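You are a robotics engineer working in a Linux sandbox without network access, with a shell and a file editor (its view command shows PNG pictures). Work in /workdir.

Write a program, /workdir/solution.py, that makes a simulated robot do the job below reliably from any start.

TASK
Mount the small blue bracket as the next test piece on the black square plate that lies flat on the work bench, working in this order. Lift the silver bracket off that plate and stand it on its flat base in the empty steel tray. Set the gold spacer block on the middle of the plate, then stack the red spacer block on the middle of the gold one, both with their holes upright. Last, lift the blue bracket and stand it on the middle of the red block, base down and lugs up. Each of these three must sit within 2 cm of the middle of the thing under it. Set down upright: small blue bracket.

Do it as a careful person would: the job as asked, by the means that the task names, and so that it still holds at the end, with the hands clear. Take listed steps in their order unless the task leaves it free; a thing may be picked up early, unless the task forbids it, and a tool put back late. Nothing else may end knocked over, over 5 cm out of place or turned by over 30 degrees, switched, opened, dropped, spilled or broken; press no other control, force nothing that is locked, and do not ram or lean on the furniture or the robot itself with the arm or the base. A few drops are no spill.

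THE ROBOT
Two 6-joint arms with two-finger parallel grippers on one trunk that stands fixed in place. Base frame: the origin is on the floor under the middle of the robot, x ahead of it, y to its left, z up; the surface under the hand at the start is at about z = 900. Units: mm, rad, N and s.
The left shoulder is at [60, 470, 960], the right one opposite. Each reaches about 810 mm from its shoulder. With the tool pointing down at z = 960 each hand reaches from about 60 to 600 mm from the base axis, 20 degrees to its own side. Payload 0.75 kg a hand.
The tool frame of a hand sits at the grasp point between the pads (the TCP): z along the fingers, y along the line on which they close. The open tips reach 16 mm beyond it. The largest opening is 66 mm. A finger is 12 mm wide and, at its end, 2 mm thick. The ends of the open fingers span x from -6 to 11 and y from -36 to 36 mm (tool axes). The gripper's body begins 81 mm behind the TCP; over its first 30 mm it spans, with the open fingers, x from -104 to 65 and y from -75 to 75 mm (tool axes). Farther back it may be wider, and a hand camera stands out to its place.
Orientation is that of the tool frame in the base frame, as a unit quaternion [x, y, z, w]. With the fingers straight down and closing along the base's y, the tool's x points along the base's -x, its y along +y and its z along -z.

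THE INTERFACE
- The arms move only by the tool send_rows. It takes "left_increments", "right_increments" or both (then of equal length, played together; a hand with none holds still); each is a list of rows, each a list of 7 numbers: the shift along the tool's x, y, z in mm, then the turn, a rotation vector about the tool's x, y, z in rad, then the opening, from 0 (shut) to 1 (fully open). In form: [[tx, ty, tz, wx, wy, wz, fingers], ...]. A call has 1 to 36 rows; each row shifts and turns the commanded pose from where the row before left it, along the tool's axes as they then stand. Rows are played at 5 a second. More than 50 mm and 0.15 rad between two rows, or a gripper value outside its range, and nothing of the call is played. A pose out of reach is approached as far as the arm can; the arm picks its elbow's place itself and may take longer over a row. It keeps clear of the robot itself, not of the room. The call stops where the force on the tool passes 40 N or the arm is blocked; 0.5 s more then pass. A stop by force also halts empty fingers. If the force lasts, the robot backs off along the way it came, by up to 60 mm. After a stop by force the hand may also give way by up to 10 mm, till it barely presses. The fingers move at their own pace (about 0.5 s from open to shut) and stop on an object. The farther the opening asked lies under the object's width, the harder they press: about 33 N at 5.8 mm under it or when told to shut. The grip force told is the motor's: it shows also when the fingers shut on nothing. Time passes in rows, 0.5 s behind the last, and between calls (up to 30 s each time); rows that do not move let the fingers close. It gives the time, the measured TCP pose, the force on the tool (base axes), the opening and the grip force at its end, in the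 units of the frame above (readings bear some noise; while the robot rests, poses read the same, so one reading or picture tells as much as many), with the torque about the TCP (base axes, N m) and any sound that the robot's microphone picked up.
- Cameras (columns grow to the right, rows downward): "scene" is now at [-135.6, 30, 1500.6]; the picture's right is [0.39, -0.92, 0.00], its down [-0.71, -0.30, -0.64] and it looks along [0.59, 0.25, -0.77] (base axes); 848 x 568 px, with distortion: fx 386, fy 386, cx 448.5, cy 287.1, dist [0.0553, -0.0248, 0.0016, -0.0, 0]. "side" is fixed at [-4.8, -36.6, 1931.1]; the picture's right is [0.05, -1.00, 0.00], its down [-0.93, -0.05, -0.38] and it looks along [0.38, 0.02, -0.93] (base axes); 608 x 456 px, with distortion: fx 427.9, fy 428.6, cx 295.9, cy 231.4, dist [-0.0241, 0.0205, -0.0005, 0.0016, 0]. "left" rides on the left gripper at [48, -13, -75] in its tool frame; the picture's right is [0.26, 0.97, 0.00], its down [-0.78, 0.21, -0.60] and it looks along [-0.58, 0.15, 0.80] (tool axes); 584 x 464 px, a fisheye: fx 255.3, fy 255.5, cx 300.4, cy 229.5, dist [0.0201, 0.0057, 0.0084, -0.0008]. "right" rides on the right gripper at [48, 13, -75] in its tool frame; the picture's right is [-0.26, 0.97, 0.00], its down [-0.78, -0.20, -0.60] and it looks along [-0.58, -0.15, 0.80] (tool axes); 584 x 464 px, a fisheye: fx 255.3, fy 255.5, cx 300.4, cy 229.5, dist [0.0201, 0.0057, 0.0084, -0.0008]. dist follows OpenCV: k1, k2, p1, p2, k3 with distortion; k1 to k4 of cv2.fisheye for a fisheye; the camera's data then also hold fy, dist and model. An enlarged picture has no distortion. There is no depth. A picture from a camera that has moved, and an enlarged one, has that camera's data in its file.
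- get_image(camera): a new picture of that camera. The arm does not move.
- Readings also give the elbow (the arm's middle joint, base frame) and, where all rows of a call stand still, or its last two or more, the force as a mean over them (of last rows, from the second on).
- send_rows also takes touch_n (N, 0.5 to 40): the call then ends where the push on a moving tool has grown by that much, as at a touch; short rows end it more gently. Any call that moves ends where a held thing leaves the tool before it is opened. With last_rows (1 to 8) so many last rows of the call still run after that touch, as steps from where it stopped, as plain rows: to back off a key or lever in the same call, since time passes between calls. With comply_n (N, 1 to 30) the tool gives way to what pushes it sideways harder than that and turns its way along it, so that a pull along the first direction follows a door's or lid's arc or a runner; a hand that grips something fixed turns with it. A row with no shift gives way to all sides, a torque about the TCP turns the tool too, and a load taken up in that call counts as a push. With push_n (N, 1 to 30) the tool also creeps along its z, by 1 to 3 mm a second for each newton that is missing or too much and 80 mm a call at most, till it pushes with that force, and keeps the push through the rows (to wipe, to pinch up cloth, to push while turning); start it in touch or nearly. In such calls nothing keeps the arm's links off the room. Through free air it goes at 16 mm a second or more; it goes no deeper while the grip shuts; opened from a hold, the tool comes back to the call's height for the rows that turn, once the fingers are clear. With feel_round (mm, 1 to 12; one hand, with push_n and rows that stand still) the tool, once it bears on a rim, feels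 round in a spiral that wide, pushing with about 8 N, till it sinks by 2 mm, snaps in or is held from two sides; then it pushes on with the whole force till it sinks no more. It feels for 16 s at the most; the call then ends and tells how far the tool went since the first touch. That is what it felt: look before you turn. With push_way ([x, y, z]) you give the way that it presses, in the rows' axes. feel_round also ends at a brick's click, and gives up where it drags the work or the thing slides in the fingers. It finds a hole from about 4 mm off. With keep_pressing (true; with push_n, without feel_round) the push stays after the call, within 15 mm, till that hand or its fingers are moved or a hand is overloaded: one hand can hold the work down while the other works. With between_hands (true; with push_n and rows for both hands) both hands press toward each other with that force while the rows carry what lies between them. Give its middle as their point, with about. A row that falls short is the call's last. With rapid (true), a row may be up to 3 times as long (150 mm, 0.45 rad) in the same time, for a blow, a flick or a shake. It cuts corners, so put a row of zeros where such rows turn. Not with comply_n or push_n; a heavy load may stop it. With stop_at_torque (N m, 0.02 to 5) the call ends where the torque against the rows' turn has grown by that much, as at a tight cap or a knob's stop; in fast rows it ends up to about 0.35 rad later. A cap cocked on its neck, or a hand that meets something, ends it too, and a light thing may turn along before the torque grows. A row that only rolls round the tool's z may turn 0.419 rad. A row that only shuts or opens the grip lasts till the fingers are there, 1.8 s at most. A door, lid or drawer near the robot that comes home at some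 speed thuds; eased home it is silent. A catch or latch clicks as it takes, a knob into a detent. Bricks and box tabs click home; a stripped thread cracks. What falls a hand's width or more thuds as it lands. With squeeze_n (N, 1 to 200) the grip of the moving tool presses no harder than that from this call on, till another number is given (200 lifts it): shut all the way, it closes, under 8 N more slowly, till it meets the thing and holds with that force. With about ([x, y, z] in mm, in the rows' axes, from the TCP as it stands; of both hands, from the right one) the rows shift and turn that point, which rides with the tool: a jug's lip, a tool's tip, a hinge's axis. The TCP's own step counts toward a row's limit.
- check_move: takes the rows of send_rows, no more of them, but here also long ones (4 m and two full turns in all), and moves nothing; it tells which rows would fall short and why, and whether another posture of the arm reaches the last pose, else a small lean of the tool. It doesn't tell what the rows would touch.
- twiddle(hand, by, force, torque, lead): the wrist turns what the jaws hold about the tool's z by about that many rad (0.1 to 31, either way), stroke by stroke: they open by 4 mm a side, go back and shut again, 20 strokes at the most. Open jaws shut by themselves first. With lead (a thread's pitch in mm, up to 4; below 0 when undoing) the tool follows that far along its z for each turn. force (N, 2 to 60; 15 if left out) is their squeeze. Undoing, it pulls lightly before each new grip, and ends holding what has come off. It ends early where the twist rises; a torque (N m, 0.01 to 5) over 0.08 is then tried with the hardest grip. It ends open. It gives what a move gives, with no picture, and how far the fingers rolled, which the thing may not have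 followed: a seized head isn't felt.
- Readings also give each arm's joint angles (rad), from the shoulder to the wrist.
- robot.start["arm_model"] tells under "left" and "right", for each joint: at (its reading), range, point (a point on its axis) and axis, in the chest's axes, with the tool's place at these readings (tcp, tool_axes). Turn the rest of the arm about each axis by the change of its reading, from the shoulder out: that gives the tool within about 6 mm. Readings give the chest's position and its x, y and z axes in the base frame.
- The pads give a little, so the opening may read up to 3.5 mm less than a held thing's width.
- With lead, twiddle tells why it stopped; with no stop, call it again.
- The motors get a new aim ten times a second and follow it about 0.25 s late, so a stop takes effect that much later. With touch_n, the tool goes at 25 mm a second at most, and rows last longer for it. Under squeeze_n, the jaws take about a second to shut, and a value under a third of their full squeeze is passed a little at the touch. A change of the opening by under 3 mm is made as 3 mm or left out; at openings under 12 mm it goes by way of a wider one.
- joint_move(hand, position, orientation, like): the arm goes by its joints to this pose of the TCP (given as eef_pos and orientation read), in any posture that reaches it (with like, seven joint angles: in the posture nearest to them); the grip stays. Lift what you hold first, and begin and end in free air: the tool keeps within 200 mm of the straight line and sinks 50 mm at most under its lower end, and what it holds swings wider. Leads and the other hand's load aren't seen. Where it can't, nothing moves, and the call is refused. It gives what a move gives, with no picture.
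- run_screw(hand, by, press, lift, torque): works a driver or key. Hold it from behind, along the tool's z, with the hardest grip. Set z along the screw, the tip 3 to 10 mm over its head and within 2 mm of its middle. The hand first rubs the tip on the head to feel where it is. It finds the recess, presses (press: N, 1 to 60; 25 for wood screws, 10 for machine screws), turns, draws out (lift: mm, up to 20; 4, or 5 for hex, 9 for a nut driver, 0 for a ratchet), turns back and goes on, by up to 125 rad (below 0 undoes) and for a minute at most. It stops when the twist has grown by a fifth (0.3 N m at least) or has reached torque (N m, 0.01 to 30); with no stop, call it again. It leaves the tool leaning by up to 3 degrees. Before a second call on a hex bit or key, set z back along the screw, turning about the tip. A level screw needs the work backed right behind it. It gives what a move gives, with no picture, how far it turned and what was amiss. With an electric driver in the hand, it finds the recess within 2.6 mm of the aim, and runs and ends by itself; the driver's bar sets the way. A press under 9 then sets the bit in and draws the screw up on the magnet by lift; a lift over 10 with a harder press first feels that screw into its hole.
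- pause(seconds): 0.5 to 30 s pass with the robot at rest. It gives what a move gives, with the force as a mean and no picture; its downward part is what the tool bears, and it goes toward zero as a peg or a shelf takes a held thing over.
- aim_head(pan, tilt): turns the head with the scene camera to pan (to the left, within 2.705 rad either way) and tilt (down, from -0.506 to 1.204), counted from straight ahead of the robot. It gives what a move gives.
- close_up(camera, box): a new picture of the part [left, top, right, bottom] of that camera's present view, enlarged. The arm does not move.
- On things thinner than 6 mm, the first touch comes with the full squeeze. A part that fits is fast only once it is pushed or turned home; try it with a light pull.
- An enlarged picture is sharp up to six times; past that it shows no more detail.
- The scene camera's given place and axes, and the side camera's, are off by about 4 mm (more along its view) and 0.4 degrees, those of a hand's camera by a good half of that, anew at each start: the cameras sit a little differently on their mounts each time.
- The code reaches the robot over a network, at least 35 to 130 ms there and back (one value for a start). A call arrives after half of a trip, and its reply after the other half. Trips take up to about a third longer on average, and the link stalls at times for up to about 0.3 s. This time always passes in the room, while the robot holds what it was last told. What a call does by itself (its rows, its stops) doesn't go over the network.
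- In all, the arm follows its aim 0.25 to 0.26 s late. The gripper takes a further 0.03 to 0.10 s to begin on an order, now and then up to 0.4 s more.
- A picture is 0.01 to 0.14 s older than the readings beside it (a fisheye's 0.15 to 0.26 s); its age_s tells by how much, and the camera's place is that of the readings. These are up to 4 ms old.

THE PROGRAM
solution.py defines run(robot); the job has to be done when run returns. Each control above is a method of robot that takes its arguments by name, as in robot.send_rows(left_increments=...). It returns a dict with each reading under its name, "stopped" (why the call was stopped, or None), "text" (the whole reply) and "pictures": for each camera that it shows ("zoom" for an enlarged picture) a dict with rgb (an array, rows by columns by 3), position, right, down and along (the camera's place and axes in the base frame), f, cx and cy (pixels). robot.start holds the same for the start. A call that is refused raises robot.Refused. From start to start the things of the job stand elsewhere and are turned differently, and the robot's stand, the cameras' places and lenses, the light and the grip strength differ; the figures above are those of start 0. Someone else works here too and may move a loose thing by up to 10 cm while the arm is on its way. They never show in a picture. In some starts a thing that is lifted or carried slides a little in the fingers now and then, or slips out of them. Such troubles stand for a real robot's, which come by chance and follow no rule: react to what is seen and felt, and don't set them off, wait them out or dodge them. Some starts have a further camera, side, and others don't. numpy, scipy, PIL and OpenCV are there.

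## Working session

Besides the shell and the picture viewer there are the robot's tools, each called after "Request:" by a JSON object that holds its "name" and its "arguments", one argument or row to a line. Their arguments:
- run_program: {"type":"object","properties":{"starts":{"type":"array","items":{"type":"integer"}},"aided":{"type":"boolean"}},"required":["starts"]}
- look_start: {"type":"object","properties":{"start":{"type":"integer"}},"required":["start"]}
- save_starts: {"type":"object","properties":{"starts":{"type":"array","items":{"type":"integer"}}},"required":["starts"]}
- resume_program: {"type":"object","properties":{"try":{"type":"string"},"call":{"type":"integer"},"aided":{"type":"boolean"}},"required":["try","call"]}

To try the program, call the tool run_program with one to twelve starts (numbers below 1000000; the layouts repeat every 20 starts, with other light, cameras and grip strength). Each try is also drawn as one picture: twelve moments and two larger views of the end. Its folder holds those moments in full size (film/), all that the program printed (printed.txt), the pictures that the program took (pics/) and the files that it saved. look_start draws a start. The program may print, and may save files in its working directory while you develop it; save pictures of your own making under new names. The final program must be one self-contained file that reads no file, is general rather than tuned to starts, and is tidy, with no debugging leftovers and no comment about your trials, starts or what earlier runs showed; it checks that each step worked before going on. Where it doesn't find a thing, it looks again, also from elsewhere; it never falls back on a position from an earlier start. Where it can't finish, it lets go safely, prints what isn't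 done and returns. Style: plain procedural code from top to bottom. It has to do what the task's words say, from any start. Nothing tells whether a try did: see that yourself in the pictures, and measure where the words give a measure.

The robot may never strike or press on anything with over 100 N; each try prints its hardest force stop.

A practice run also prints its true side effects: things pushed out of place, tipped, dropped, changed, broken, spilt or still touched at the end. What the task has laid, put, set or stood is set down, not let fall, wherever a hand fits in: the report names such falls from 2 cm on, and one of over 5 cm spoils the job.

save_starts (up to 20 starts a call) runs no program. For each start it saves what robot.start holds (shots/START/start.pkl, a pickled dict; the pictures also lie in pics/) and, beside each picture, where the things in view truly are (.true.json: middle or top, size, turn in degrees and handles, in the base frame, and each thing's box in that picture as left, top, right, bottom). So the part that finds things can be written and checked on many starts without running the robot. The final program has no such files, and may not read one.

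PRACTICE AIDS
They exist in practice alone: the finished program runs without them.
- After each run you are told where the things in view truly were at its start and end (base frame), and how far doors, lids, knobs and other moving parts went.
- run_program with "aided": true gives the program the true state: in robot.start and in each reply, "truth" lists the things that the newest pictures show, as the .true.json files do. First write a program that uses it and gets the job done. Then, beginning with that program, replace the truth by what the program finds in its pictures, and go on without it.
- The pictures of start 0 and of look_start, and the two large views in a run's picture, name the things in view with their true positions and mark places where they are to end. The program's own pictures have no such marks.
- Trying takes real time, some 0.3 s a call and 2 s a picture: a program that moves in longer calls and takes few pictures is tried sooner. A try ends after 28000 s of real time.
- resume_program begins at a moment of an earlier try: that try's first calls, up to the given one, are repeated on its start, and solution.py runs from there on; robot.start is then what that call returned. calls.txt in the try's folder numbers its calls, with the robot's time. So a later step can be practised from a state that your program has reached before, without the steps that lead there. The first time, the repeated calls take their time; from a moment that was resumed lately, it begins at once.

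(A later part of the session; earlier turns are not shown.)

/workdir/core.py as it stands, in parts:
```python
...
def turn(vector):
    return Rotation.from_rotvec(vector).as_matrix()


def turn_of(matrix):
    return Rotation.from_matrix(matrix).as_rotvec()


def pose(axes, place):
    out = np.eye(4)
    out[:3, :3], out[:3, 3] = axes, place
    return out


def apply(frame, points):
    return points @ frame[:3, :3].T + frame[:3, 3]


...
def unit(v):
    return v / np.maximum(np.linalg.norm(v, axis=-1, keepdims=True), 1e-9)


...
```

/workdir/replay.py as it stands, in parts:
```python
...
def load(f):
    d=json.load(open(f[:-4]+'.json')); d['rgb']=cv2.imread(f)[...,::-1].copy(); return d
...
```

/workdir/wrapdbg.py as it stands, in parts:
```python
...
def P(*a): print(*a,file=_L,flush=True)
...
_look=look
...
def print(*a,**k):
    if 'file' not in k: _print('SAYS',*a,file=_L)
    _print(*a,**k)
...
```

```bash
cd /workdir; cat lg.py wrapdbg.py build.sh dbg.py; ls runs/010_start15 | tail -32; cat runs/010_start15/printed.txt
```

```text
import sys,re,glob
# compact view of a log: python3 lg.py run start [kinds] [from] [to]
d=glob.glob(f'runs/{int(sys.argv[1]):03d}_start{sys.argv[2]}')[0]
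kinds=sys.argv[3] if len(sys.argv)>3 else 'S'
lo,hi=(int(sys.argv[4]),int(sys.argv[5])) if len(sys.argv)>5 else (0,9999)
n=0
for l in open(d+'/log.txt'):
    m=re.search(r'#(\d+)',l)
    if m: n=int(m.group(1))
    if not lo<=n<=hi: continue
    k='p' if ' play ' in l else 'l' if ' look ' in l else 't' if l.strip().startswith('truth') else 'f' if ' fingers ' in l and '#' in l else 'v' if 'SURVEY' in l or l.strip().startswith('sup') else 'S'
    if k in kinds or k=='S':
        l=re.sub(r'np\.float64\(([^)]*)\)',r'\1',l); l=re.sub(r'cpu \S+ ','',l); l=l.replace("'",'').replace('array','')
        l=re.sub(r'\[ +','[',l); l=re.sub(r' +',' ',l); l=re.sub(r'\. ',' ',l)
        print(l.strip()[:330])


# ======== debug wrapper
import time, pickle, traceback
_run = run
_L = open('log.txt','w')
def P(*a): print(*a,file=_L,flush=True)
_S = dict(t=0,truth=None,k=0,recs=[])
np.set_printoptions(precision=1,suppress=True,linewidth=220)
class _R:
    def __init__(s,r): s._r=r; s.start=r.start; s.Refused=r.Refused; s.n=0
    def __getattr__(s,n):
        f=getattr(s._r,n)
        def g(**kw):
            r=f(**kw); s.n+=1; _S['n']=s.n
            if 't' in r: _S['t']=r['t']; _S['reply']=r
            if 'truth' in r: _S['truth']=r['truth']
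            if r.get('pictures'): _S['pic']=list(r['pictures'].values())[0]
            if n=='send_rows':
                h='left' if 'left_increments' in kw else 'right'
                _S.setdefault('moves',[]).append(dict(n=s.n,hand=h,rows=kw[h+'_increments'],**{k:v for k,v in r.items() if k not in('pictures','truth')}))
                extra=[l for l in r['text'].split('\n') if not l.startswith(('t:','stops so far','left_','right_','chest','head','left joints','right joints'))]
                if r['stopped'] or extra: P('   !!',r['stopped'],extra)
            return r
        return g
def _wrap(name,after):
    f=globals()[name]
    def g(*a,**k):
        t=time.process_time(); r=f(*a,**k); after(r,a,time.process_time()-t); return r
    globals()[name]=g
def _n(arm,T): 
    v=to_numbers(arm,T); return np.r_[v[:3],np.degrees(v[3:])]
def _tr(): 
    return [(t['name'][:6],t['centre'],t['yaw'],t['tilt']) for t in (_S['truth'] or []) if t['name'] in ('plain bracket','small blue bracket','spacer block','black test plate','steel parts tray')]
def _a_play(r,a,dt):
    arm=a[1]; rep=_S['reply']
    P(f"  #{_S['n']} t{_S['t']:.0f} play {arm['hand'][0]} n{len(a[2])} goal",_n(arm,to_pose(a[2][-1])),'miss',_n(arm,tool_pose(arm))-_n(arm,to_pose(a[2][-1])),'lead',(arm['command']-arm['read'])[:3,3],'F',np.array(rep[arm['hand']+'_force']),'w',arm['width'],'s',(arm['slack']>0)*1)
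_wrap('play',_a_play)
def _a_survey(r,a,dt):
    P(f"#{_S['n']} t{_S['t']:.0f} SURVEY cpu {dt:.1f}",{n:(np.round(f[:3,3]).astype(int).tolist(),int(np.degrees(np.arctan2(f[1,0],f[0,0]))),int(np.degrees(np.arccos(np.clip(f[2,2],-1,1))))) for n,f in a[1]['things'].items()},'missing',r)
    if _S['truth']: P('   truth',_tr())
_wrap('survey',_a_survey)
def _a_rest(th,a,dt):
    found=a[0]
    ims=[cv2.resize(draw(p,th),(636,428)) for n,(f,p) in found.items()]
    ims+=[np.zeros((428,636,3),np.uint8)]*(6-len(ims))
    cv2.imwrite(f"d{_S['n']:03d}_survey.jpg",np.vstack([np.hstack(ims[:3]),np.hstack(ims[3:])]))
    P('   sup',{n:round(support(p,n,th)[0],2) for n,(f,p) in found.items()},'dz',{n:round(float(f[2,3]-th[n][2,3])) for n,(f,p) in found.items()})
_wrap('bring_to_rest',_a_rest)
def _a_plan(r,a,dt):
    arm=a[0]['arms'][r['hand']]
    P(f"PLAN {a[1]}->{a[2]} cpu {dt:.1f}",{k:(np.round(v,1) if not isinstance(v,(str,type(None))) else v) for k,v in r.items() if k!='grip'},'pick',_n(arm,a[0]['things'][a[1]]@np.linalg.inv(r['grip'])))
_wrap('plan',_a_plan)
_sup=support
def support(pic,n,th):
    _S['last']=(pic,th); return _sup(pic,n,th)
_look=look
def look(robot,arm,things,names=None,*x):
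    import copy
    pre=dict(arm=copy.deepcopy(arm),things=copy.deepcopy(things),names=names,x=x)
    t=time.process_time(); r=_look(robot,arm,things,names,*x); dt=time.process_time()-t
    pic,sc=_S['last']
    pre.update(pic={k:v for k,v in _S['pic'].items() if k!='rgb'},n=_S['n'],truth=_S['truth'])
    _S['recs'].append(pre)
    cv2.imwrite(f"d{_S['n']:03d}_look.jpg",draw(pic,sc,1.5))
    g=''
    if arm['held']:
        G=arm['grip']; g=f"grip {G[:3,3]} up {np.degrees(np.arctan2(-G[0,2],-G[2,2])):.1f} {np.degrees(np.arcsin(G[1,2])):.1f} bottom {corners(arm['held'],tool_pose(arm)@G)[:,2].min():.1f}"
    P(f" #{_S['n']} look {names} ->",{n[:2]:round(v,2) for n,v in r.items()},f"cpu {dt:.1f} err",arm['error'][0],np.degrees(arm['error'][1]),'mount %.1f'%arm['mount'][1],{n[:2]:'%.2f/%.0f'%_sup(pic,n,sc) for n in things if _sup(pic,n,sc)[1]>0 and n not in r},g)
    return r
def _a_fing(r,a,dt):
    P(f"  #{_S['n']} fingers {a[2]} -> {a[1]['width']}", 'tool',_n(a[1],tool_pose(a[1])))
    if _S['truth']: P('   truth',_tr())
_wrap('set_fingers',_a_fing)
_print=print
def print(*a,**k):
    if 'file' not in k: _print('SAYS',*a,file=_L)
    _print(*a,**k)
def run(robot):
    try: _run(_R(robot))
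    except Exception:
        P(traceback.format_exc()); raise
    finally:
        P('END t',_S['t']); pickle.dump(_S['recs'],open('looks.pkl','wb')); pickle.dump(dict(start={k:v for k,v in robot.start.items() if k!='pictures'},moves=_S.get('moves')),open('moves.pkl','wb'))
#!/bin/bash
cd /workdir; cat vis.py act.py > core.py
if [ "$1" = final ]; then cp core.py solution.py; else (cat core.py; echo; grep -v '^from vis' dbg.py; cat wrapdbg.py) > solution.py; fi
import cv2,numpy as np
from vis import *
def truth_things(truth,ref=None):
    out={};blocks=[]
    for t in truth:
        n={'plain bracket':'silver','small blue bracket':'blue','black test plate':'plate','steel parts tray':'tray','spacer block':'block'}.get(t['name'])
        if t['name']=='parts tray': out.setdefault('tray',pose(turn(UP*np.radians(t['yaw'])),np.array(t['top'])+[0,0,8]))
        if not n: continue
        c=np.array(t['centre'],float); c[2]=np.mean(t['foot_top_z'])
        P=pose(turn(UP*np.radians(t['yaw'])),c)
        if n=='block': blocks.append(P)
        else: out[n]=P
    if len(blocks)==2:
        blocks.sort(key=lambda P:P[1,3]); out['gold'],out['red']=blocks
    return out
def draw(pic,things,scale=1,names=None):
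    im=cv2.resize(pic['rgb'][...,::-1],None,fx=scale,fy=scale,interpolation=cv2.INTER_CUBIC).copy()
    if pic.get('hidden') is not None:
        cs,_=cv2.findContours(cv2.resize((pic['hidden']>0).astype(np.uint8),im.shape[1::-1]),cv2.RETR_LIST,cv2.CHAIN_APPROX_NONE); cv2.drawContours(im,cs,-1,(255,255,0),1)
    for n in names or things:
        if n.startswith('finger'): continue
        p,nr,w=seen_edges(pic,n,things)
        if len(p)==0: continue
        for u,v in (project(pic,p)+.5)*scale-.5: cv2.circle(im,(int(round(u*8)),int(round(v*8))),6,(255,0,255),-1,cv2.LINE_AA,3)
    return im
d179_look.jpg
d181_look.jpg
d183_look.jpg
d185_look.jpg
d188_look.jpg
d192_look.jpg
d194_look.jpg
d196_look.jpg
d212_survey.jpg
d214_look.jpg
d216_look.jpg
d218_look.jpg
d220_look.jpg
d222_look.jpg
d237_survey.jpg
d239_look.jpg
d241_look.jpg
d243_look.jpg
d245_look.jpg
d248_look.jpg
d252_look.jpg
d254_look.jpg
d256_look.jpg
d271_survey.jpg
film
film.png
log.txt
looks.pkl
moves.pkl
pics
printed.txt
solution.py
Setback: the right arm stopped in row 3 (right hand): the held thing left the tool.
Setback: the right arm stopped in row 3 (right hand): the held thing left the tool.
Setback: the steel tray is not where it was seen.
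Setback: the left arm stopped in row 8 (left hand): the held thing left the tool.
Done: the silver bracket stands in the tray, and the blue one on the stack.
```

```bash
cd /workdir; python3 lg.py 10 15 tv 0 130 | cut -c1-300
```

```text
sup {blue: 0.73, red: 0.83, gold: 0.84, plate: 0.96, tray: 0.68, silver: 0.78} dz {blue: 0, red: -1, gold: -1, plate: 2, tray: -1, silver: -6}
#10 t6 SURVEY {tray: ([442, -173, 911], 177, 0), plate: ([477, -15, 903], 0, 0), gold: ([378, -73, 913], -6, 0), red: ([413, 233, 913], 47, 0), silver: ([477, -15, 924], 89, 0), blue: ([470, 174, 919], 0, 0)} missing []
truth [(plain , [470.0, -17.0, 924.0], -90.0, 0), (spacer, [372.0, -74.0, 912.0], -6.0, 0), (black , [470.0, -17.0, 902.0], -90.0, 0), (spacer, [407.0, 231.0, 912.0], -132.0, 0), (small , [463.0, 172.0, 919.0], 0.0, 0), (steel , [437.0, -176.0, 911.0], 178.0, 0)]
PLAN silver->tray {hand: right, width: 28.0, opening: 54.0, cost: 5.6, under: tray, spot: ([442.2, -173.2, 904 ]), heading: 0.7} pick [477.1 -16.4 933.4 89.9 30 -0 ]
truth [(plain , [470.0, -17.0, 924.0], -90.0, 0), (spacer, [372.0, -74.0, 912.0], -6.0, 0), (black , [470.0, -17.0, 902.0], -90.0, 0), (spacer, [407.0, 231.0, 912.0], -132.0, 0), (small , [463.0, 172.0, 919.0], 0.0, 0), (steel , [437.0, -176.0, 911.0], 178.0, 0)]
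!! stopped in row 3 (right hand): the held thing left the tool; the commanded pose is now the measured one [stopped in row 3 (right hand): the held thing left the tool; the commanded pose is now the measured one]
SAYS Setback: the right arm stopped in row 3 (right hand): the held thing left the tool.
sup {blue: 0.73, red: 0.83, gold: 0.84, plate: 0.96, tray: 0.75, silver: 0.77} dz {blue: 0, red: 0, gold: 0, plate: 0, tray: 0, silver: 0}
#36 t36 SURVEY {tray: ([443, -172, 911], 178, 0), plate: ([476, -15, 903], 0, 0), gold: ([378, -73, 912], -6, 0), red: ([413, 233, 912], 47, 0), silver: ([478, -13, 924], 89, 0), blue: ([470, 174, 919], 0, 0)} missing []
truth [(plain , [471.0, -15.0, 924.0], -90.0, 0), (spacer, [372.0, -74.0, 912.0], -6.0, 0), (black , [470.0, -17.0, 902.0], -90.0, 0), (spacer, [407.0, 231.0, 912.0], -132.0, 0), (small , [463.0, 172.0, 919.0], 0.0, 0), (steel , [437.0, -176.0, 911.0], 178.0, 0)]
PLAN silver->tray {hand: right, width: 28.0, opening: 54.0, cost: 5.7, under: tray, spot: ([442.7, -172.5, 904 ]), heading: 0.7} pick [477.6 -14.4 933.4 89.5 30 -0 ]
truth [(plain , [471.0, -15.0, 924.0], -91.0, 0), (spacer, [372.0, -74.0, 912.0], -6.0, 0), (black , [470.0, -17.0, 902.0], -90.0, 0), (spacer, [407.0, 231.0, 912.0], -132.0, 0), (small , [463.0, 172.0, 919.0], 0.0, 0), (steel , [437.0, -176.0, 911.0], 178.0, 0)]
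!! stopped in row 3 (right hand): the held thing left the tool; the commanded pose is now the measured one [stopped in row 3 (right hand): the held thing left the tool; the commanded pose is now the measured one]
SAYS Setback: the right arm stopped in row 3 (right hand): the held thing left the tool.
sup {blue: 0.74, red: 0.83, gold: 0.83, plate: 0.96, tray: 0.75, silver: 0.74} dz {blue: 0, red: 0, gold: 0, plate: 0, tray: 0, silver: -5}
#62 t62 SURVEY {tray: ([443, -172, 911], 178, 0), plate: ([477, -15, 903], 0, 0), gold: ([378, -73, 912], -6, 0), red: ([413, 233, 912], 47, 0), silver: ([463, -11, 924], 91, 0), blue: ([470, 174, 919], 0, 0)} missing []
truth [(plain , [457.0, -13.0, 924.0], -88.0, 0), (spacer, [372.0, -74.0, 912.0], -6.0, 0), (black , [470.0, -17.0, 902.0], -90.0, 0), (spacer, [407.0, 231.0, 912.0], -132.0, 0), (small , [463.0, 172.0, 919.0], 0.0, 0), (steel , [437.0, -176.0, 911.0], 178.0, 0)]
PLAN silver->tray {hand: right, width: 28.0, opening: 54.0, cost: 4.9, under: tray, spot: ([442.7, -172.5, 904 ]), heading: 0.7} pick [463.5 -12.1 933.1 91.5 25 -0 ]
truth [(plain , [458.0, -13.0, 924.0], -89.0, 0), (spacer, [372.0, -74.0, 912.0], -6.0, 0), (black , [470.0, -17.0, 902.0], -90.0, 0), (spacer, [407.0, 231.0, 912.0], -132.0, 0), (small , [463.0, 172.0, 919.0], 0.0, 0), (steel , [437.0, -176.0, 911.0], 178.0, 0)]
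SAYS Setback: the steel tray is not where it was seen.
sup {blue: 0.73, red: 0.83, gold: 0.79, plate: 0.7, tray: 0.8} dz {blue: 0, red: 0, gold: 0, plate: 0, tray: -3}
#88 t89 SURVEY {tray: ([428, -268, 911], 11, 0), plate: ([477, -15, 903], 0, 0), gold: ([378, -72, 912], -6, 0), red: ([413, 233, 912], 47, 0), silver: ([463, -11, 924], 91, 0), blue: ([470, 174, 919], 0, 0)} missing []
truth [(plain , [460.0, -16.0, 950.0], -89.0, 6), (spacer, [372.0, -74.0, 912.0], -6.0, 0), (black , [470.0, -17.0, 902.0], -90.0, 0), (spacer, [407.0, 231.0, 912.0], -132.0, 0), (small , [463.0, 172.0, 919.0], 0.0, 0), (steel , [422.0, -270.0, 911.0], -168.0, 0)]
PLAN silver->None {hand: right, opening: 50.0, cost: 0.7, under: None, spot: ([352., 12., 900.]), heading: 1.0} pick [463 -9.4 934.5 91.9 21.4 -0.1]
truth [(plain , [347.0, 9.0, 919.0], -120.0, 0), (spacer, [372.0, -74.0, 912.0], -6.0, 0), (black , [470.0, -17.0, 902.0], -90.0, 0), (spacer, [407.0, 231.0, 912.0], -132.0, 0), (small , [463.0, 172.0, 919.0], 0.0, 0), (steel , [422.0, -270.0, 911.0], -168.0, 0)]
sup {blue: 0.73, red: 0.83, gold: 0.86, plate: 0.97, tray: 0.77, silver: 0.61} dz {blue: 0, red: 0, gold: 0, plate: 0, tray: 0, silver: 0}
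#110 t111 SURVEY {tray: ([428, -268, 911], 11, 0), plate: ([477, -15, 903], 0, 0), gold: ([378, -73, 912], -6, 0), red: ([413, 233, 912], 47, 0), silver: ([353, 12, 919], 59, 0), blue: ([470, 174, 919], 0, 0)} missing []
truth [(plain , [347.0, 9.0, 919.0], -120.0, 0), (spacer, [372.0, -74.0, 912.0], -6.0, 0), (black , [470.0, -17.0, 902.0], -90.0, 0), (spacer, [407.0, 231.0, 912.0], -132.0, 0), (small , [463.0, 172.0, 919.0], 0.0, 0), (steel , [422.0, -270.0, 911.0], -168.0, 0)]
PLAN silver->tray {hand: right, width: 28.0, opening: 54.0, cost: 0.3, under: tray, spot: ([427.7, -268.1, 904 ]), heading: 0.5} pick [353.3 11.5 927.8 59.9 20 -0 ]
truth [(plain , [349.0, 9.0, 919.0], -120.0, 0), (spacer, [372.0, -74.0, 912.0], -6.0, 0), (black , [470.0, -17.0, 902.0], -90.0, 0), (spacer, [407.0, 231.0, 912.0], -132.0, 0), (small , [463.0, 172.0, 919.0], 0.0, 0), (steel , [422.0, -270.0, 911.0], -168.0, 0)]
```

View /workdir/runs/010_start15/film.png

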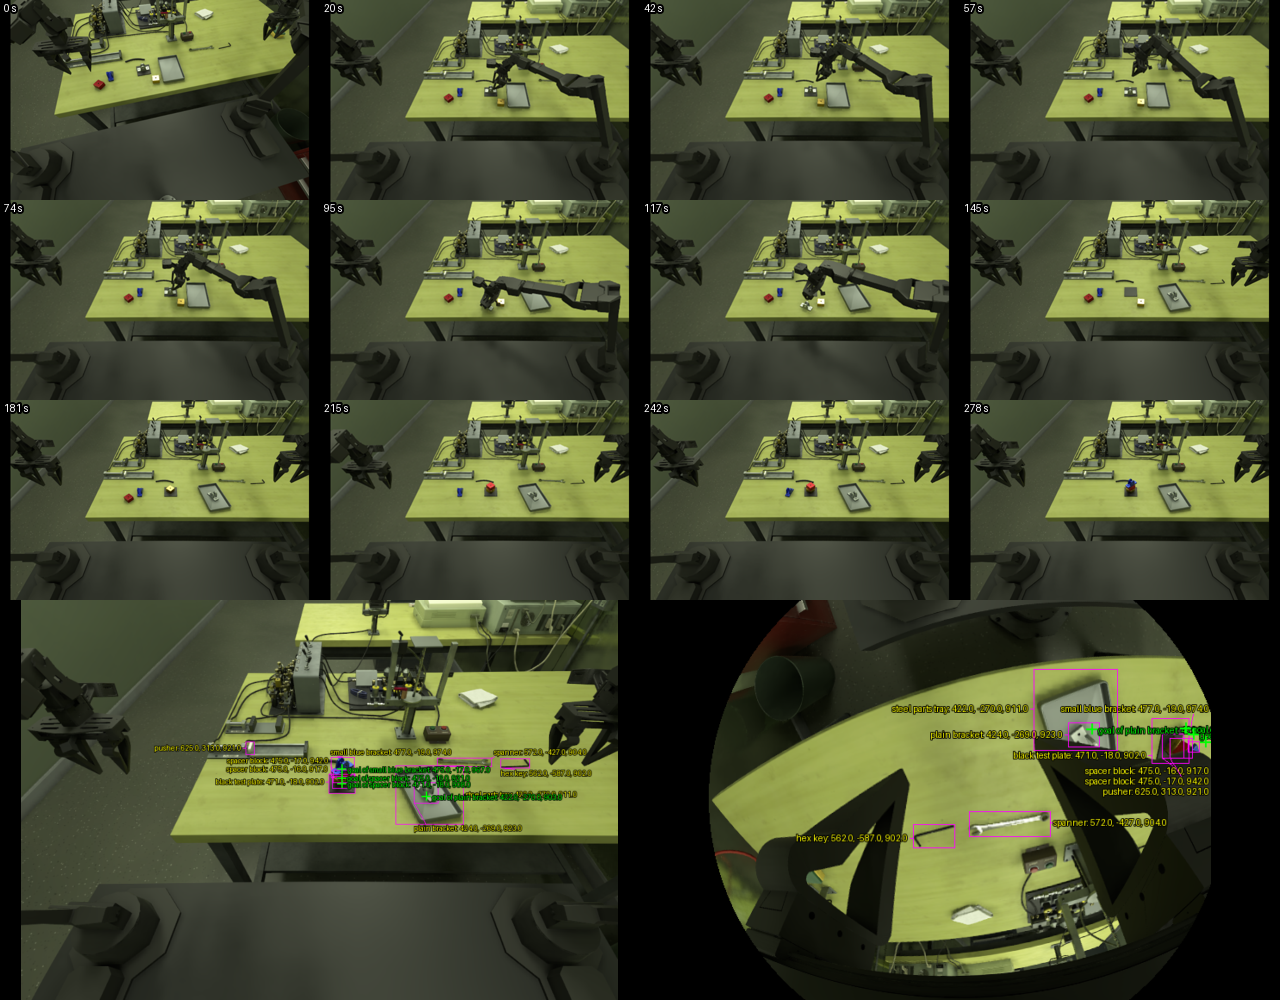

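```bash
cd /workdir; python3 lg.py 10 15 plf 62 100 | cut -c1-260; sed -n 60,90p runs/010_start15/calls.txt | cut -c1-200
```

```text
PLAN silver->tray {hand: right, width: 28.0, opening: 54.0, cost: 4.9, under: tray, spot: ([442.7, -172.5, 904 ]), heading: 0.7} pick [463.5 -12.1 933.1 91.5 25 -0 ]
#63 t69 play r n19 goal [464.4 -45.8 1020.7 91.5 25 -0 ] miss [5.5 0.7 6.8 -0.3 0.7 -1.4] lead [0.2 2.1 -8.8] F [-21.3 -19.6 -10.1] w 54.1 s [0 1]
#64 look silver -> {pl: 0.94, go: 0.79, si: 0.7} err [0.5 -11 2.2] [0.2 0.1 4.7] mount 0.0 {re: 0.76/91, bl: 0.70/184}
#65 t71 play r n1 goal [463.9 -38.4 989.3 91.4 25 0 ] miss [-0.5 1.6 -5.9 0.1 0.1 -0.1] lead [-0.6 -0.6 -7.9] F [7.6 6.6 6.7] w 54.1 s [0 0]
#66 look silver -> {pl: 0.94, go: 0.78, si: 0.74} err [0.2 -10.7 2.3] [0.3 0.1 4.6] mount 0.0 {re: 0.77/88, bl: 0.74/172}
#67 t73 play r n1 goal [463.7 -29.9 971.2 91.6 25 -0 ] miss [1.1 1.7 6.9 0.3 0.1 0 ] lead [0.3 -0.3 -9.8] F [-21 -20.3 -7.1] w 54.1 s [0 1]
#68 t74 play r n1 goal [463.7 -29.9 971.2 91.6 25 -0 ] miss [-1.7 -0.6 3.8 -0.2 -0.9 0.9] lead [0 -1.4 3.4] F [16.7 14.8 4.8] w 54.1 s [1 0]
#69 look silver -> {pl: 0.95, go: 0.79, si: 0.7} err [0.2 -11 2.2] [0.3 0 4.6] mount 0.0 {re: 0.77/87, bl: 0.72/170}
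#70 t76 play r n1 goal [463.3 -19.8 949.5 91.7 25 -0 ] miss [0.3 -0.2 -3.8 0.2 1 -1.1] lead [0.2 -0.8 -14.7] F [2.6 3.1 6.4] w 54.1 s [0 0]
#71 look silver -> {pl: 0.94, si: 0.73} err [0.2 -11.1 1.8] [0.1 0 4.4] mount 0.0 {go: 0.76/20, re: 0.76/84, bl: 0.76/162}
#72 t77 play r n1 goal [463.1 -12.2 933.2 91.7 25 -0 ] miss [1.3 1.8 -0.1 0.1 -0.2 0.1] lead [1.1 -0.4 -9.6] F [-20.1 -20.2 -4.9] w 54.1 s [0 1]
#73 look silver -> {pl: 0.94, si: 0.73} err [0.2 -11.1 1.7] [0.1 -0.1 4.4] mount 0.0 {go: 0.70/12, re: 0.76/83, bl: 0.73/158}
#74 fingers 0 -> 27.6 tool [464.3 -9.9 933.1 91.8 25.1 0 ]
#75 t80 play r n1 goal [464.3 -9.9 955.9 91.8 25.1 0 ] miss [-1 -1 17.5 -0.2 -0.3 0.4] lead [2.3 0.3 -4.6] F [-14.8 -15 -5.9] w 27.6 s [1 1]
#76 t81 play r n1 goal [464.3 -9.9 955.9 91.8 25.1 0 ] miss [0.1 0.6 -2 -0 -0.2 0.2] lead [1.1 -1.4 -5.4] F [10.4 9.4 4.6] w 27.6 s [1 0]
#77 t84 play r n8 goal [435.5 -177.9 965.9 40 25.1 0 ] miss [0.5 4.5 -16.7 -0 -1.3 0.4] lead [0.5 -5.9 6.3] F [14.3 13.8 -0.8] w 27.6 s [1 0]
#78 look tray -> {tr: 0.03} err [0.2 -11.1 1.7] [0.1 -0.1 4.4] mount 0.1 {go: 0.79/30, si: 0.67/127} grip [5.7 0 9 ] up 21.4 -0.1 bottom 918.1
SAYS Setback: the steel tray is not where it was seen.
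#79 t86 play r n1 goal [436 -173.4 958.9 40 23.8 0.4] miss [1.3 -2.2 -0.1 -0.1 -0.6 -0 ] lead [2.2 -1.2 11.5] F [-1.1 0.1 -10.3] w 27.6 s [1 1]
#80 t88 play r n8 goal [464.3 -9.9 959.6 91.8 25.1 0 ] miss [2.5 -3.4 1.7 -0.2 1.8 -0.5] lead [-1.5 1.4 -7.9] F [-21.3 -20.6 -6.7] w 27.6 s [0 1]
PLAN silver->None {hand: right, opening: 50.0, cost: 0.7, under: None, spot: ([352., 12., 900.]), heading: 1.0} pick [463 -9.4 934.5 91.9 21.4 -0.1]
#89 t93 play r n6 goal [347.6 4.9 957.3 60 21.4 -0.1] miss [-3.9 -0.1 -4 0.6 -1.4 -0.2] lead [0.7 0.1 11.5] F [12.8 21.7 0.8] w 27.6 s [1 0]
#90 look None -> {go: 0.82} err [-3.6 -9.6 -0.2] [0 1.7 3.8] mount 0.1 {pl: 0.94/29, si: 0.71/130, bl: 0.67/166} grip [5.7 0 9.5] up 20.7 -0.2 bottom 920.1
#91 t95 play r n1 goal [349.2 7.6 947.9 60 20.7 -0.2] miss [-3.1 1.4 -5.8 -0 1.3 -0.1] lead [3.8 -1.5 -3.1] F [3.6 8.2 2.6] w 27.6 s [0 0]
#92 look None -> {go: 0.82} err [-3.8 -10.3 -0.4] [-0.1 1.8 3.6] mount 0.0 {pl: 0.94/31, si: 0.69/132, bl: 0.66/165} grip [5.5 0 9.9] up 20.3 -0.3 bottom 910.6
#93 t96 play r n1 goal [351 10.5 939.2 60 20.3 -0.3] miss [1.7 0.9 8.2 -0.1 0.7 0.2] lead [4 0.9 -6.2] F [-11.6 -19.2 -3.6] w 27.6 s [0 1]
#94 t98 play r n1 goal [351 10.5 939.2 60 20.3 -0.3] miss [2 -1.2 1.7 0.1 0.5 -0.2] lead [0.4 -0.9 -13.1] F [1.3 2.1 4.9] w 27.6 s [0 0]
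#95 look None -> {go: 0.78} err [-3.4 -10.4 -0.3] [-0.2 1.7 3.7] mount 0.1 {pl: 0.94/33, si: 0.70/131, bl: 0.67/165} grip [5.7 0 10 ] up 20.3 -0.3 bottom 910.2
#96 t99 play r n1 goal [352.9 13.6 930.4 60.2 20.9 -0.6] miss [0.6 -1.3 0.9 -0 -0.1 -0.1] lead [-0.1 0.5 -14 ] F [-0.4 -1.7 7.2] w 27.6 s [0 0]
#97 t100 play r n1 goal [353.4 12.4 927.3 60.2 20.8 -0.7] miss [0.5 1.4 4.1 0 0.4 0.2] lead [-0.4 -0.8 -18.1] F [0.9 -1.3 9.5] w 27.6 s [0 0]
#99 fingers 50.0 -> 50.5 tool [353.2 13.9 930.5 60 21.2 -0.3]
#100 t104 play r n1 goal [353.2 13.9 965.5 60 21.2 -0.3] miss [1.4 0.8 7.5 -0.1 -2.1 -0.2] lead [0.6 1.1 6.6] F [-4.1 -8.1 -8.1] w 50.5 s [1 1]
60 63.3 s close_up
61 63.5 s close_up
62 63.7 s close_up
63 69.2 s send_rows
64 69.3 s get_image
65 71.0 s send_rows
66 71.1 s get_image
67 72.7 s send_rows
68 73.9 s send_rows
69 74.2 s get_image
70 75.7 s send_rows
71 75.8 s get_image
72 77.2 s send_rows
73 77.4 s get_image
74 78.9 s send_rows
75 80.1 s send_rows
76 81.3 s send_rows
77 83.8 s send_rows
78 83.9 s get_image
79 85.5 s send_rows
80 88.1 s send_rows
81 89.2 s aim_head
82 89.3 s get_image
83 89.5 s close_up
84 89.6 s close_up
85 89.8 s close_up
86 89.9 s close_up
87 90.1 s close_up
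88 90.3 s close_up
89 92.9 s send_rows
90 93.0 s get_image
```

```bash
cd /workdir; cat m.py; python3 - <<'E'
import cv2,numpy as np
ims=[cv2.imread(f'runs/010_start15/d{n:03d}_look.jpg') for n in (71,73,78)]
cv2.imwrite('v/a.png',cv2.resize(np.hstack(ims),None,fx=.62,fy=.62))
E
```

```text
#!/usr/bin/env python3
import cv2,numpy as np,sys,os
# usage: m.py out cols cellw files...
out,cols,w=sys.argv[1],int(sys.argv[2]),int(sys.argv[3])
ims=[]
for f in sys.argv[4:]:
    im=cv2.imread(f); h=int(im.shape[0]*w/im.shape[1])
    im=cv2.resize(im,(w,h),interpolation=cv2.INTER_AREA if w<im.shape[1] else cv2.INTER_CUBIC)
    lab=f.replace('runs/','').replace('pics/','').replace('.png','')
    cv2.putText(im,lab,(4,14),0,.45,(0,0,0),3);cv2.putText(im,lab,(4,14),0,.45,(255,255,255),1)
    ims.append(im)
rows=[]
for i in range(0,len(ims),cols):
    r=ims[i:i+cols]; H=max(x.shape[0] for x in r)
    r=[np.pad(x,((0,H-x.shape[0]),(0,0),(0,0))) for x in r]+[np.zeros((H,w,3),np.uint8)]*(cols-len(r))
    rows.append(np.hstack(r))
cv2.imwrite(out,np.vstack(rows))
```

```bash
cd /workdir; cat an7.py; python3 - <<'E'
import pickle,numpy as np
d=pickle.load(open('runs/010_start15/moves.pkl','rb'))
print(d['start']['arm_model']['right']); m=d['moves'][30]; print({k:v for k,v in m.items() if k not in('rows','text')}); print(m['text'])
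E
ls runs/*/moves.pkl | wc -l
```

```text
import pickle,numpy as np,glob,sys
from core import *
from scipy.optimize import minimize
np.set_printoptions(precision=1,suppress=True,linewidth=200)
class R: pass
def angles(arm,T):
    o=wrist_offset(arm,T[:3,:3],T[:3,3]); s=np.linalg.norm(o); U,F=arm['upper'],arm['fore']
    a=np.arcsin(o[2]/s)+np.arccos(np.clip((U*U+s*s-F*F)/(2*U*s),-1,1))
    b=np.arccos(np.clip((U*U+F*F-s*s)/(2*U*F),-1,1))
    r=np.linalg.norm((T[:3,3]-arm['shoulder'])[:2])
    return np.array([a,b,r,r-U*np.cos(a)])
def data(folder):
    d=pickle.load(open(folder+'/moves.pkl','rb')); r=R(); r.start=d['start']
    arms={h:new_arm(r,h) for h in('left','right')}; out={h:[] for h in arms}
    for m in d['moves']:
        arm=arms[m['hand']]; seq=[angles(arm,arm['command'])]; before=angles(arm,arm['read'])
        for row in m['rows']:
            arm['command']=arm['command']@pose(turn(row[3:6]),row[:3]); seq.append(angles(arm,arm['command']))
        note(arm,m)
        if m['stopped']: arm['command']=arm['read']
        out[m['hand']].append(dict(n=m['n'],seq=np.array(seq),lead=(arm['command']-arm['read'])[2,3],z=arm['read'][2,3],stop=m['stopped'],F=np.array(m[m['hand']+'_force']),read=angles(arm,arm['read']),before=before,w=arm['width']))
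    return list(out.values())
if __name__=='__main__':
    ALL=[(f,D) for f in glob.glob('runs/009_*') for D in data(f) if len(D)>10]
    for f,D in ALL:
        rows=[]
        for x in D:
            d=(x['read']-x['before'])[:2]; last=(x['seq'][-1]-x['seq'][-3])[:2]
            if x['stop'] or x['z']>1080: continue
            if (np.abs(d)>.008).all() and (np.sign(d)==np.sign(last)).all(): rows.append([d[0]>0,d[1]>0,x['read'][2],x['read'][3],x['lead']])
        A=np.array(rows,float); X=np.c_[np.ones(len(A)),A[:,0]*A[:,2]/1000,A[:,1]*A[:,3]/1000,(A[:,2]-550)/100]
        c=np.linalg.lstsq(X,A[:,4],rcond=None)[0]; print(f,len(A),int(A[:,0].sum()),c,'res',(X@c-A[:,4]).std().round(1),'back:',[(int(a[2]),int(a[1]),int(a[4]-c[0]-c[3]*(a[2]-550)/100)) for a in A if a[0]])
    Fz=np.array([x['F'][2] for f,D in ALL for x in D if x['z']>985]); print('free Fz',np.percentile(Fz,[0,50,95,100]))
{'at': [-0.60528, 0.04765, 0.0, 1.44548, -0.00297, 1.68564, -0.60476], 'range': [[-3.05433, 3.05433], [-1.81514, 1.22173], [0.0, 0.0], [0.03491, 3.10669], [-3.05433, 3.05433], [-1.8326, 2.19911], [-3.05433, 3.05433]], 'point': [[60.0, -470.0, -48.1], [60.0, -470.0, 0.0], [60.0, -470.0, 0.0], [120.7, -512.0, 296.8], [284.6, -625.4, 312.3], [366.6, -682.2, 320.1], [363.2, -680.2, 215.4]], 'axis': [[0.0, 0.0, 1.0], [0.569, 0.8223, 0.0], [0.0, 0.0, 0.0], [0.569, 0.8223, 0.0], [0.8198, -0.5673, 0.0776], [0.5692, 0.8222, -0.003], [-0.0323, 0.0187, -0.9993]], 'slides': [False, False, False, False, False, False, False], 'tcp': [360.2, -678.4, 120.5], 'tool_axes': [[-0.9995, 0.0013, 0.0315], [0.0019, 0.9998, 0.0187], [-0.0315, 0.0187, -0.9993]]}
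{'n': 68, 'hand': 'right', 'stopped': None, 't': 73.9, 'left_eef_pos': [294.0, 471.7, 1136.1], 'left_orientation': [-0.002, 1.0, -0.005, -0.004], 'left_force': [-0.2, -0.6, 0.2], 'left_torque': [0.0, 0.0, 0.0], 'left_gripper_width': 65.9, 'left_grip_force': 0.1, 'left_joint angles': [-0.016, -0.375, 0.0, 1.695, 0.01, 1.833, -0.01], 'left_elbow': [5.0, 469.0, 1261.0], 'right_eef_pos': [453.8, -23.6, 972.7], 'right_orientation': [-0.674, 0.709, 0.147, 0.147], 'right_force': [16.7, 14.8, 4.8], 'right_torque': [-0.24, 0.32, 0.1], 'right_gripper_width': 54.1, 'right_grip_force': 0.0, 'right_joint angles': [0.75, 0.682, 0.0, 0.888, 0.309, 1.283, -0.815], 'right_elbow': [231.9, -309.0, 1155.0], "right joints allow a turn about the tool's z of": [3.84, -2.094], 'chest position': [-0.0, 0.1, 960.1], 'chest axes': [[1.0, 0.0, 0.0], [0.0, 1.0, 0.0], [0.0, 0.0, 1.0]], 'head pan, tilt': [-0.002, 0.852]}
t: 73.9
left_eef_pos: [294.0, 471.7, 1136.1]
left_orientation: [-0.002, 1.0, -0.005, -0.004]
left_force: [-0.2, -0.6, 0.2]
left_torque: [0.0, 0.0, 0.0]
left_gripper_width: 65.9
left_grip_force: 0.1
left_joint angles: [-0.016, -0.375, 0.0, 1.695, 0.01, 1.833, -0.01]
left_elbow: [5.0, 469.0, 1261.0]
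right_eef_pos: [453.8, -23.6, 972.7]
right_orientation: [-0.674, 0.709, 0.147, 0.147]
right_force: [16.7, 14.8, 4.8]
right_torque: [-0.24, 0.32, 0.1]
right_gripper_width: 54.1
right_grip_force: 0.0
right_joint angles: [0.75, 0.682, 0.0, 0.888, 0.309, 1.283, -0.815]
right_elbow: [231.9, -309.0, 1155.0]
right joints allow a turn about the tool's z of: [3.84, -2.094]
chest position: [-0.0, 0.1, 960.1]
chest axes: [[1.0, 0.0, 0.0], [0.0, 1.0, 0.0], [0.0, 0.0, 1.0]]
head pan, tilt: [-0.002, 0.852]
7
```

```bash
cd /workdir; cat > an8.py <<'E'
import pickle,numpy as np,glob,sys
from core import *
np.set_printoptions(precision=1,suppress=True,linewidth=200)
IDX=[0,1,3,4,5,6]
class Kin:
    def __init__(s,start,hand):
        m=start['arm_model'][hand]; C=pose(np.array(start['chest axes']).T,start['chest position'])
        s.at=np.array(m['at'])[IDX]; s.p=apply(C,np.array(m['point'])[IDX]); s.a=unit(np.array(m['axis'])[IDX]@C[:3,:3].T)
        s.T=C@pose(Rotation.from_matrix(np.array(m['tool_axes']).T).as_matrix(),m['tcp'])
    def fk(s,q):
        G=np.eye(4); P=[];A=[]
        for p,a,d in zip(s.p,s.a,q-s.at):
            P.append(apply(G,p));A.append(G[:3,:3]@a); R=turn(a*d); G=G@pose(R,p-R@p)
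        T=G@s.T; P=np.array(P);A=np.array(A)
        return T,np.c_[np.cross(A,T[:3,3]-P),A].T
    def ik(s,T,q):
        q=q.copy()
        for _ in range(8):
            F,J=s.fk(q); e=np.r_[T[:3,3]-F[:3,3],turn_of(T[:3,:3]@F[:3,:3].T)]
            q+=np.linalg.solve(J,e)
            if np.abs(e).max()<1e-4: break
        return q
def data(folder):
    d=pickle.load(open(folder+'/moves.pkl','rb')); st=d['start']
    rd=lambda m,h: pose(Rotation.from_quat(m[h+'_orientation']).as_matrix(),m[h+'_eef_pos'])
    S={h:dict(k=Kin(st,h),cmd=rd(st,h),q=np.array(st[h+'_joint angles'])[IDX],out=[]) for h in('left','right')}
    for m in d['moves']:
        h=m['hand']; s=S[h]; k=s['k']; q=k.ik(s['cmd'],s['q']); seq=[q]
        for row in m['rows']:
            s['cmd']=s['cmd']@pose(turn(row[3:6]),row[:3]); q=k.ik(s['cmd'],q); seq.append(q)
        qj=np.array(m[h+'_joint angles'])[IDX]; T=rd(m,h); qr=k.ik(T,qj); F,J=k.fk(qr)
        tau=J.T@np.r_[np.array(m[h+'_force'])/1000,m[h+'_torque']]
        s['out'].append(dict(n=m['n'],seq=np.array(seq),q=qr,before=s['q'],lead=q-qr,tau=tau,T=T,J=J,stop=m['stopped'],w=m[h+'_gripper_width'],fkerr=(k.fk(qj)[0]-T)[:3,3],zlead=(s['cmd']-T)[2,3]))
        s['q']=qr
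        if m['stopped']: s['cmd']=T
    return {h:S[h]['out'] for h in S}
if __name__=='__main__':
    D=data(sys.argv[1])[sys.argv[2]]
    for x in D:
        if int(sys.argv[3])<=x['n']<=int(sys.argv[4]):
            print('#%3d z%4.0f'%(x['n'],x['T'][2,3]),'dq',np.round((x['q']-x['before'])*1000).astype(int),'lead',np.round(x['lead']*1000).astype(int),'tau',x['tau'],'fk',x['fkerr'])
E
python3 an8.py runs/010_start15 right 60 125
```

```text
# 63 z1026 dq [ 671 1030 -943  309 -406 -906] lead [ 3 13  5  1 -8 -4] tau [ 1.3  3.9  7.5 -0.6  5.9 -0. ] fk [-0.3  0.1  1. ]
# 65 z 981 dq [  18    5  138    9 -124  -27] lead [ 0  7 11  1 -6 -5] tau [-0.6 -3.3 -3.8  0.3 -1.9 -0. ] fk [ 0.2 -0.2  0.8]
# 67 z 976 dq [  8  40 -53  -1  15   4] lead [ 0 11 10 -2 -9  0] tau [ 1.3  3.4  7.4 -0.5  5.6 -0. ] fk [-0.2  0.3  0.3]
# 68 z 973 dq [ 1  2  1 -5 17  8] lead [ -1 -16  19  -2 -14   2] tau [-1.5 -2.2 -5.4  0.2 -4.1  0. ] fk [-0.3 -0.1  0.6]
# 70 z 943 dq [  14    6   96   10 -147  -29] lead [ -1  17  15   0 -17  -3] tau [ 0.1 -3.5 -2.8  0.5 -0.7  0.1] fk [-0.1 -0.1  0.4]
# 72 z 931 dq [ 10  67 -86  -4  46  17] lead [-2 16  1  0 -6  2] tau [ 1.3  3.4  7.3 -0.4  5.3  0. ] fk [ 0.1 -0.8  0.1]
# 74 z 931 dq [ 0 -1  2  2 -3 -1] lead [-2 17 -1 -2 -3  3] tau [ 0.9  0.1  4.  -0.3  3.8 -0.1] fk [ 0.2 -0.7 -0.4]
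# 75 z 972 dq [   0   -4 -129  -14  134   47] lead [ -2  15 -13  -3   3   3] tau [ 0.9  3.   5.3 -0.3  4.   0. ] fk [ 0.2 -0.6 -0.3]
# 76 z 952 dq [  1   5  57   6 -63 -22] lead [ -2   0  17  -1 -16  -3] tau [-1.1 -2.5 -3.8  0.1 -2.5  0. ] fk [ 0.3 -0.8  0.2]
# 77 z 948 dq [ -72 -551  918 -347 -471  905] lead [ -7 -26  21 -11 -13   4] tau [ 0.7  0.6 -5.1  0.2 -3.1  0.1] fk [-0.1  0.  -0.3]
# 79 z 957 dq [ -6  -7 -27   4  45  -7] lead [ -1 -24   1 -13  -7   7] tau [0.3 4.5 3.5 0.2 0.5 0.1] fk [ 0.3 -0.4  0.1]
# 80 z 960 dq [  66  519 -835  365  382 -918] lead [  3   3  20   3 -20  -8] tau [ 1.5  3.7  7.6 -0.6  5.6 -0. ] fk [-0.4  0.1 -0.3]
# 89 z 952 dq [ 303 -239  409 -372 -178  923] lead [ -1 -22   2   1  -5   5] tau [-0.2 -0.2 -6.1 -0.1 -4.3 -0. ] fk [-0.1 -0.4  0.2]
# 91 z 942 dq [  -2   -1   50   -7 -115    7] lead [-10   4   5  10 -11  -9] tau [ 0.5 -1.2 -2.8  0.2 -1.4  0.1] fk [-0.   0.2  0.5]
# 93 z 948 dq [-12  23 -61  18  52 -24] lead [ -7  22 -18   5   8  -4] tau [ 0.2  1.9  6.5  0.1  4.  -0. ] fk [0.4 0.2 0.5]
# 94 z 941 dq [  0   2  18  -8 -16   1] lead [-4 21  4  7 -5  0] tau [-0.1 -2.6 -2.2  0.  -0.6  0. ] fk [ 0.  -0.4 -0.3]
# 96 z 932 dq [  3  18   3  -4 -19   7] lead [-2 26 -1  9 -6  0] tau [-0.3 -3.4 -1.5 -0.   0.4 -0. ] fk [ 0.1 -0.3 -0.1]
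# 97 z 932 dq [-1  1  0  4 -8 -3] lead [-1 29  6  4 -9  4] tau [-0.8 -4.7 -2.7 -0.2  0.  -0. ] fk [ 0.3 -0.4 -1. ]
# 98 z 932 dq [0 0 0 0 0 0] lead [-1 24 -3  4  4  3] tau [-0.2 -0.7  2.4 -0.1  1.8 -0. ] fk [ 0.3 -0.4 -1. ]
# 99 z 931 dq [ 1  0  3  3 -3  1] lead [-2 24 -6  1  7  2] tau [ 0.2 -1.   0.2  0.   0.4 -0. ] fk [ 0.5 -0.3 -0.2]
#100 z 973 dq [  -1    1 -154    3  190   -6] lead [-1 -6 -9  2  4  1] tau [-0.3  4.1  4.6 -0.1  1.9  0. ] fk [ 0.   0.1 -0.4]
#101 z1051 dq [   1  -21 -221    3  224   -7] lead [  0 -24  -6   1  -1  -1] tau [-0.9  4.7  3.3 -0.3  0.6  0. ] fk [ 0.4  0.2 -0.4]
#102 z1130 dq [-1039  -902   808    54   421     5] lead [ 27  -7  -5 -23   2  26] tau [ 0.4  2.   2.6  0.4 -0.3  0. ] fk [-0.6  0.1  0.2]
#111 z1021 dq [1040  784 -513  -82 -613   17] lead [ -1  13   3   6 -10  -3] tau [-0.6  1.8  6.  -0.1  4.1 -0. ] fk [ 0.2 -0.1 -0.1]
#113 z 987 dq [  -8   20   81   38 -102  -26] lead [-4 19 10  8 -8 -3] tau [ 0.3 -3.1 -3.2  0.  -1.  -0. ] fk [-0.3  0.2 -0.6]
#115 z 967 dq [ -1  54 -27   7   7   0] lead [ -6  22 -12   4  -5  -5] tau [ 0.1  1.7  6.1 -0.   4.4 -0. ] fk [-0.1  0.1  0.3]
#117 z 944 dq [ -1  32  32  -5 -90  -1] lead [-5 24 -4  2 -2 -2] tau [ 0.6 -2.8 -1.9  0.3 -0.2  0. ] fk [ 0.5 -0.5  0.3]
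#119 z 928 dq [ -1  55 -44  -9  12   1] lead [ -4  24 -16  10   2  -6] tau [-0.8  2.3  6.4 -0.1  4.1  0. ] fk [ 0.3 -0.2 -0.1]
#121 z 929 dq [ 1  1 -3 -2  0  2] lead [ -5  23 -14  12   2  -8] tau [-0.1  0.2  4.3  0.   3.2 -0. ] fk [-0.2  0.4  0.5]
#122 z 960 dq [  -1   -1 -109    5  137   -3] lead [ -4 -10 -14   8   7  -7] tau [-0.4  4.   4.4 -0.2  1.7 -0. ] fk [ 0.5 -0.8 -0.6]
#123 z 952 dq [-514 -521  809   18 -320    5] lead [ -2 -12  -4 -16   5  11] tau [ 0.7  0.6 -4.6  0.2 -2.7 -0. ] fk [-0.2 -0.5 -0.1]
#125 z 950 dq [ -6   7   2 -15 -24   3] lead [ -1  21  -6 -23   2  18] tau [ 0.7 -0.8  0.9  0.3  0.8 -0. ] fk [-0.2  0.3  0.3]
```

```bash
cd /workdir; cat > an9.py <<'E'
from an8 import *
import matplotlib; matplotlib.use('Agg'); import matplotlib.pyplot as plt
fs=sorted(glob.glob('runs/*/moves.pkl'))
ALL={f[5:-10]:data(f[:-10]) for f in fs}
pickle.dump(ALL,open('v/all.pkl','wb'))
E
python3 an9.py 2>&1 | tail -1; python3 - <<'E'
from an8 import *
fs=sorted(glob.glob('runs/*/moves.pkl'))
ALL={f[5:-10]:data(f[:-10]) for f in fs}
pickle.dump(ALL,open('v/all.pkl','wb'))
for name,H in ALL.items():
  for h,D in H.items():
    if len(D)<10: continue
    s=f'{name} {h[0]} '
    for j in range(6):
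        P,N=[],[]
        for x in D:
            if x['stop']: continue
            seq=x['seq'][:,j]; d=np.diff(seq)
            # monotone tail
            k=len(d)-1
            while k>=0 and abs(d[k])<1e-4: k-=1
            if k<0: continue
            sg=np.sign(d[k]); tot=0
            while k>=0 and d[k]*sg>-1e-4: tot+=d[k]; k-=1
            if abs(tot)>0.06 and x['T'][2,3]>945: (P if sg>0 else N).append(x['lead'][j]*1000)
        s+=' | '+' '.join('%3.0f±%-2.0f'%(np.mean(a),np.std(a)) if a else '  -   ' for a in (N,P))
    print(s)
E
```

```text
ModuleNotFoundError: No module named 'matplotlib'
009_start10 l  |  12±10   4±1  |   -     11±1  |  -5±4   17±0  |  -6±2    3±3  | -14±5    0±3  |   1±9    3±2 
009_start10 r  |  12±11   3±3  | -20±9   11±3  |  -9±5    6±4  |  -8±8   -4±7  |  -8±4    4±4  |  10±10   8±4 
009_start11 l  |  22±3    3±1  | -14±1   11±4  | -11±8    6±2  |  -7±2  -10±10 |  -3±3    3±7  |  10±12   0±5 
009_start11 r  | -13±2   -5±1  | -14±10   2±2  | -20±4    1±5  |  21±3   22±8  |  -1±4    8±3  |  -9±2   -6±4 
009_start12 l  |   8±5    1±2  | -11±1    6±4  |  -3±7    8±4  |  -2±7   -0±7  | -10±3   -0±5  |   1±7    3±2 
009_start13 l  |  -1±0    0±0  | -32±12  -1±0  |  -7±4    9±3  |   -      -    | -11±3    3±2  |  -6±2    4±0 
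009_start13 r  |   1±5    1±2  | -21±8    3±7  |  -2±8    9±9  |  -5±5    3±2  |  -7±5   -1±4  |  -3±4    6±1 
010_start14 l  |   7±6    3±1  | -18±18   4±6  |  -5±15   7±18 |  -5±6   -4±9  |  -4±8    2±8  |   3±8    3±4 
010_start14 r  | -13±1   -9±2  | -20±13   2±2  | -11±7    6±2  |  19±0   25±0  |  -4±0    4±6  | -10±2   -8±1 
010_start15 l  |  16±10   3±2  | -19±12   8±8  | -10±5    0±4  |  -6±5   -7±7  |  -6±2    4±6  |   6±9    5±6 
010_start15 r  |  16±14   0±3  | -13±8   14±9  |  -9±10   8±8  |  -5±5    1±15 |  -7±6    3±7  |   3±13   4±4 
010_start7 r  |   5±8    1±3  | -19±6    4±6  |  -7±8    8±7  |  -6±5   -1±6  |  -8±6    2±7  |   1±6    4±1 
```

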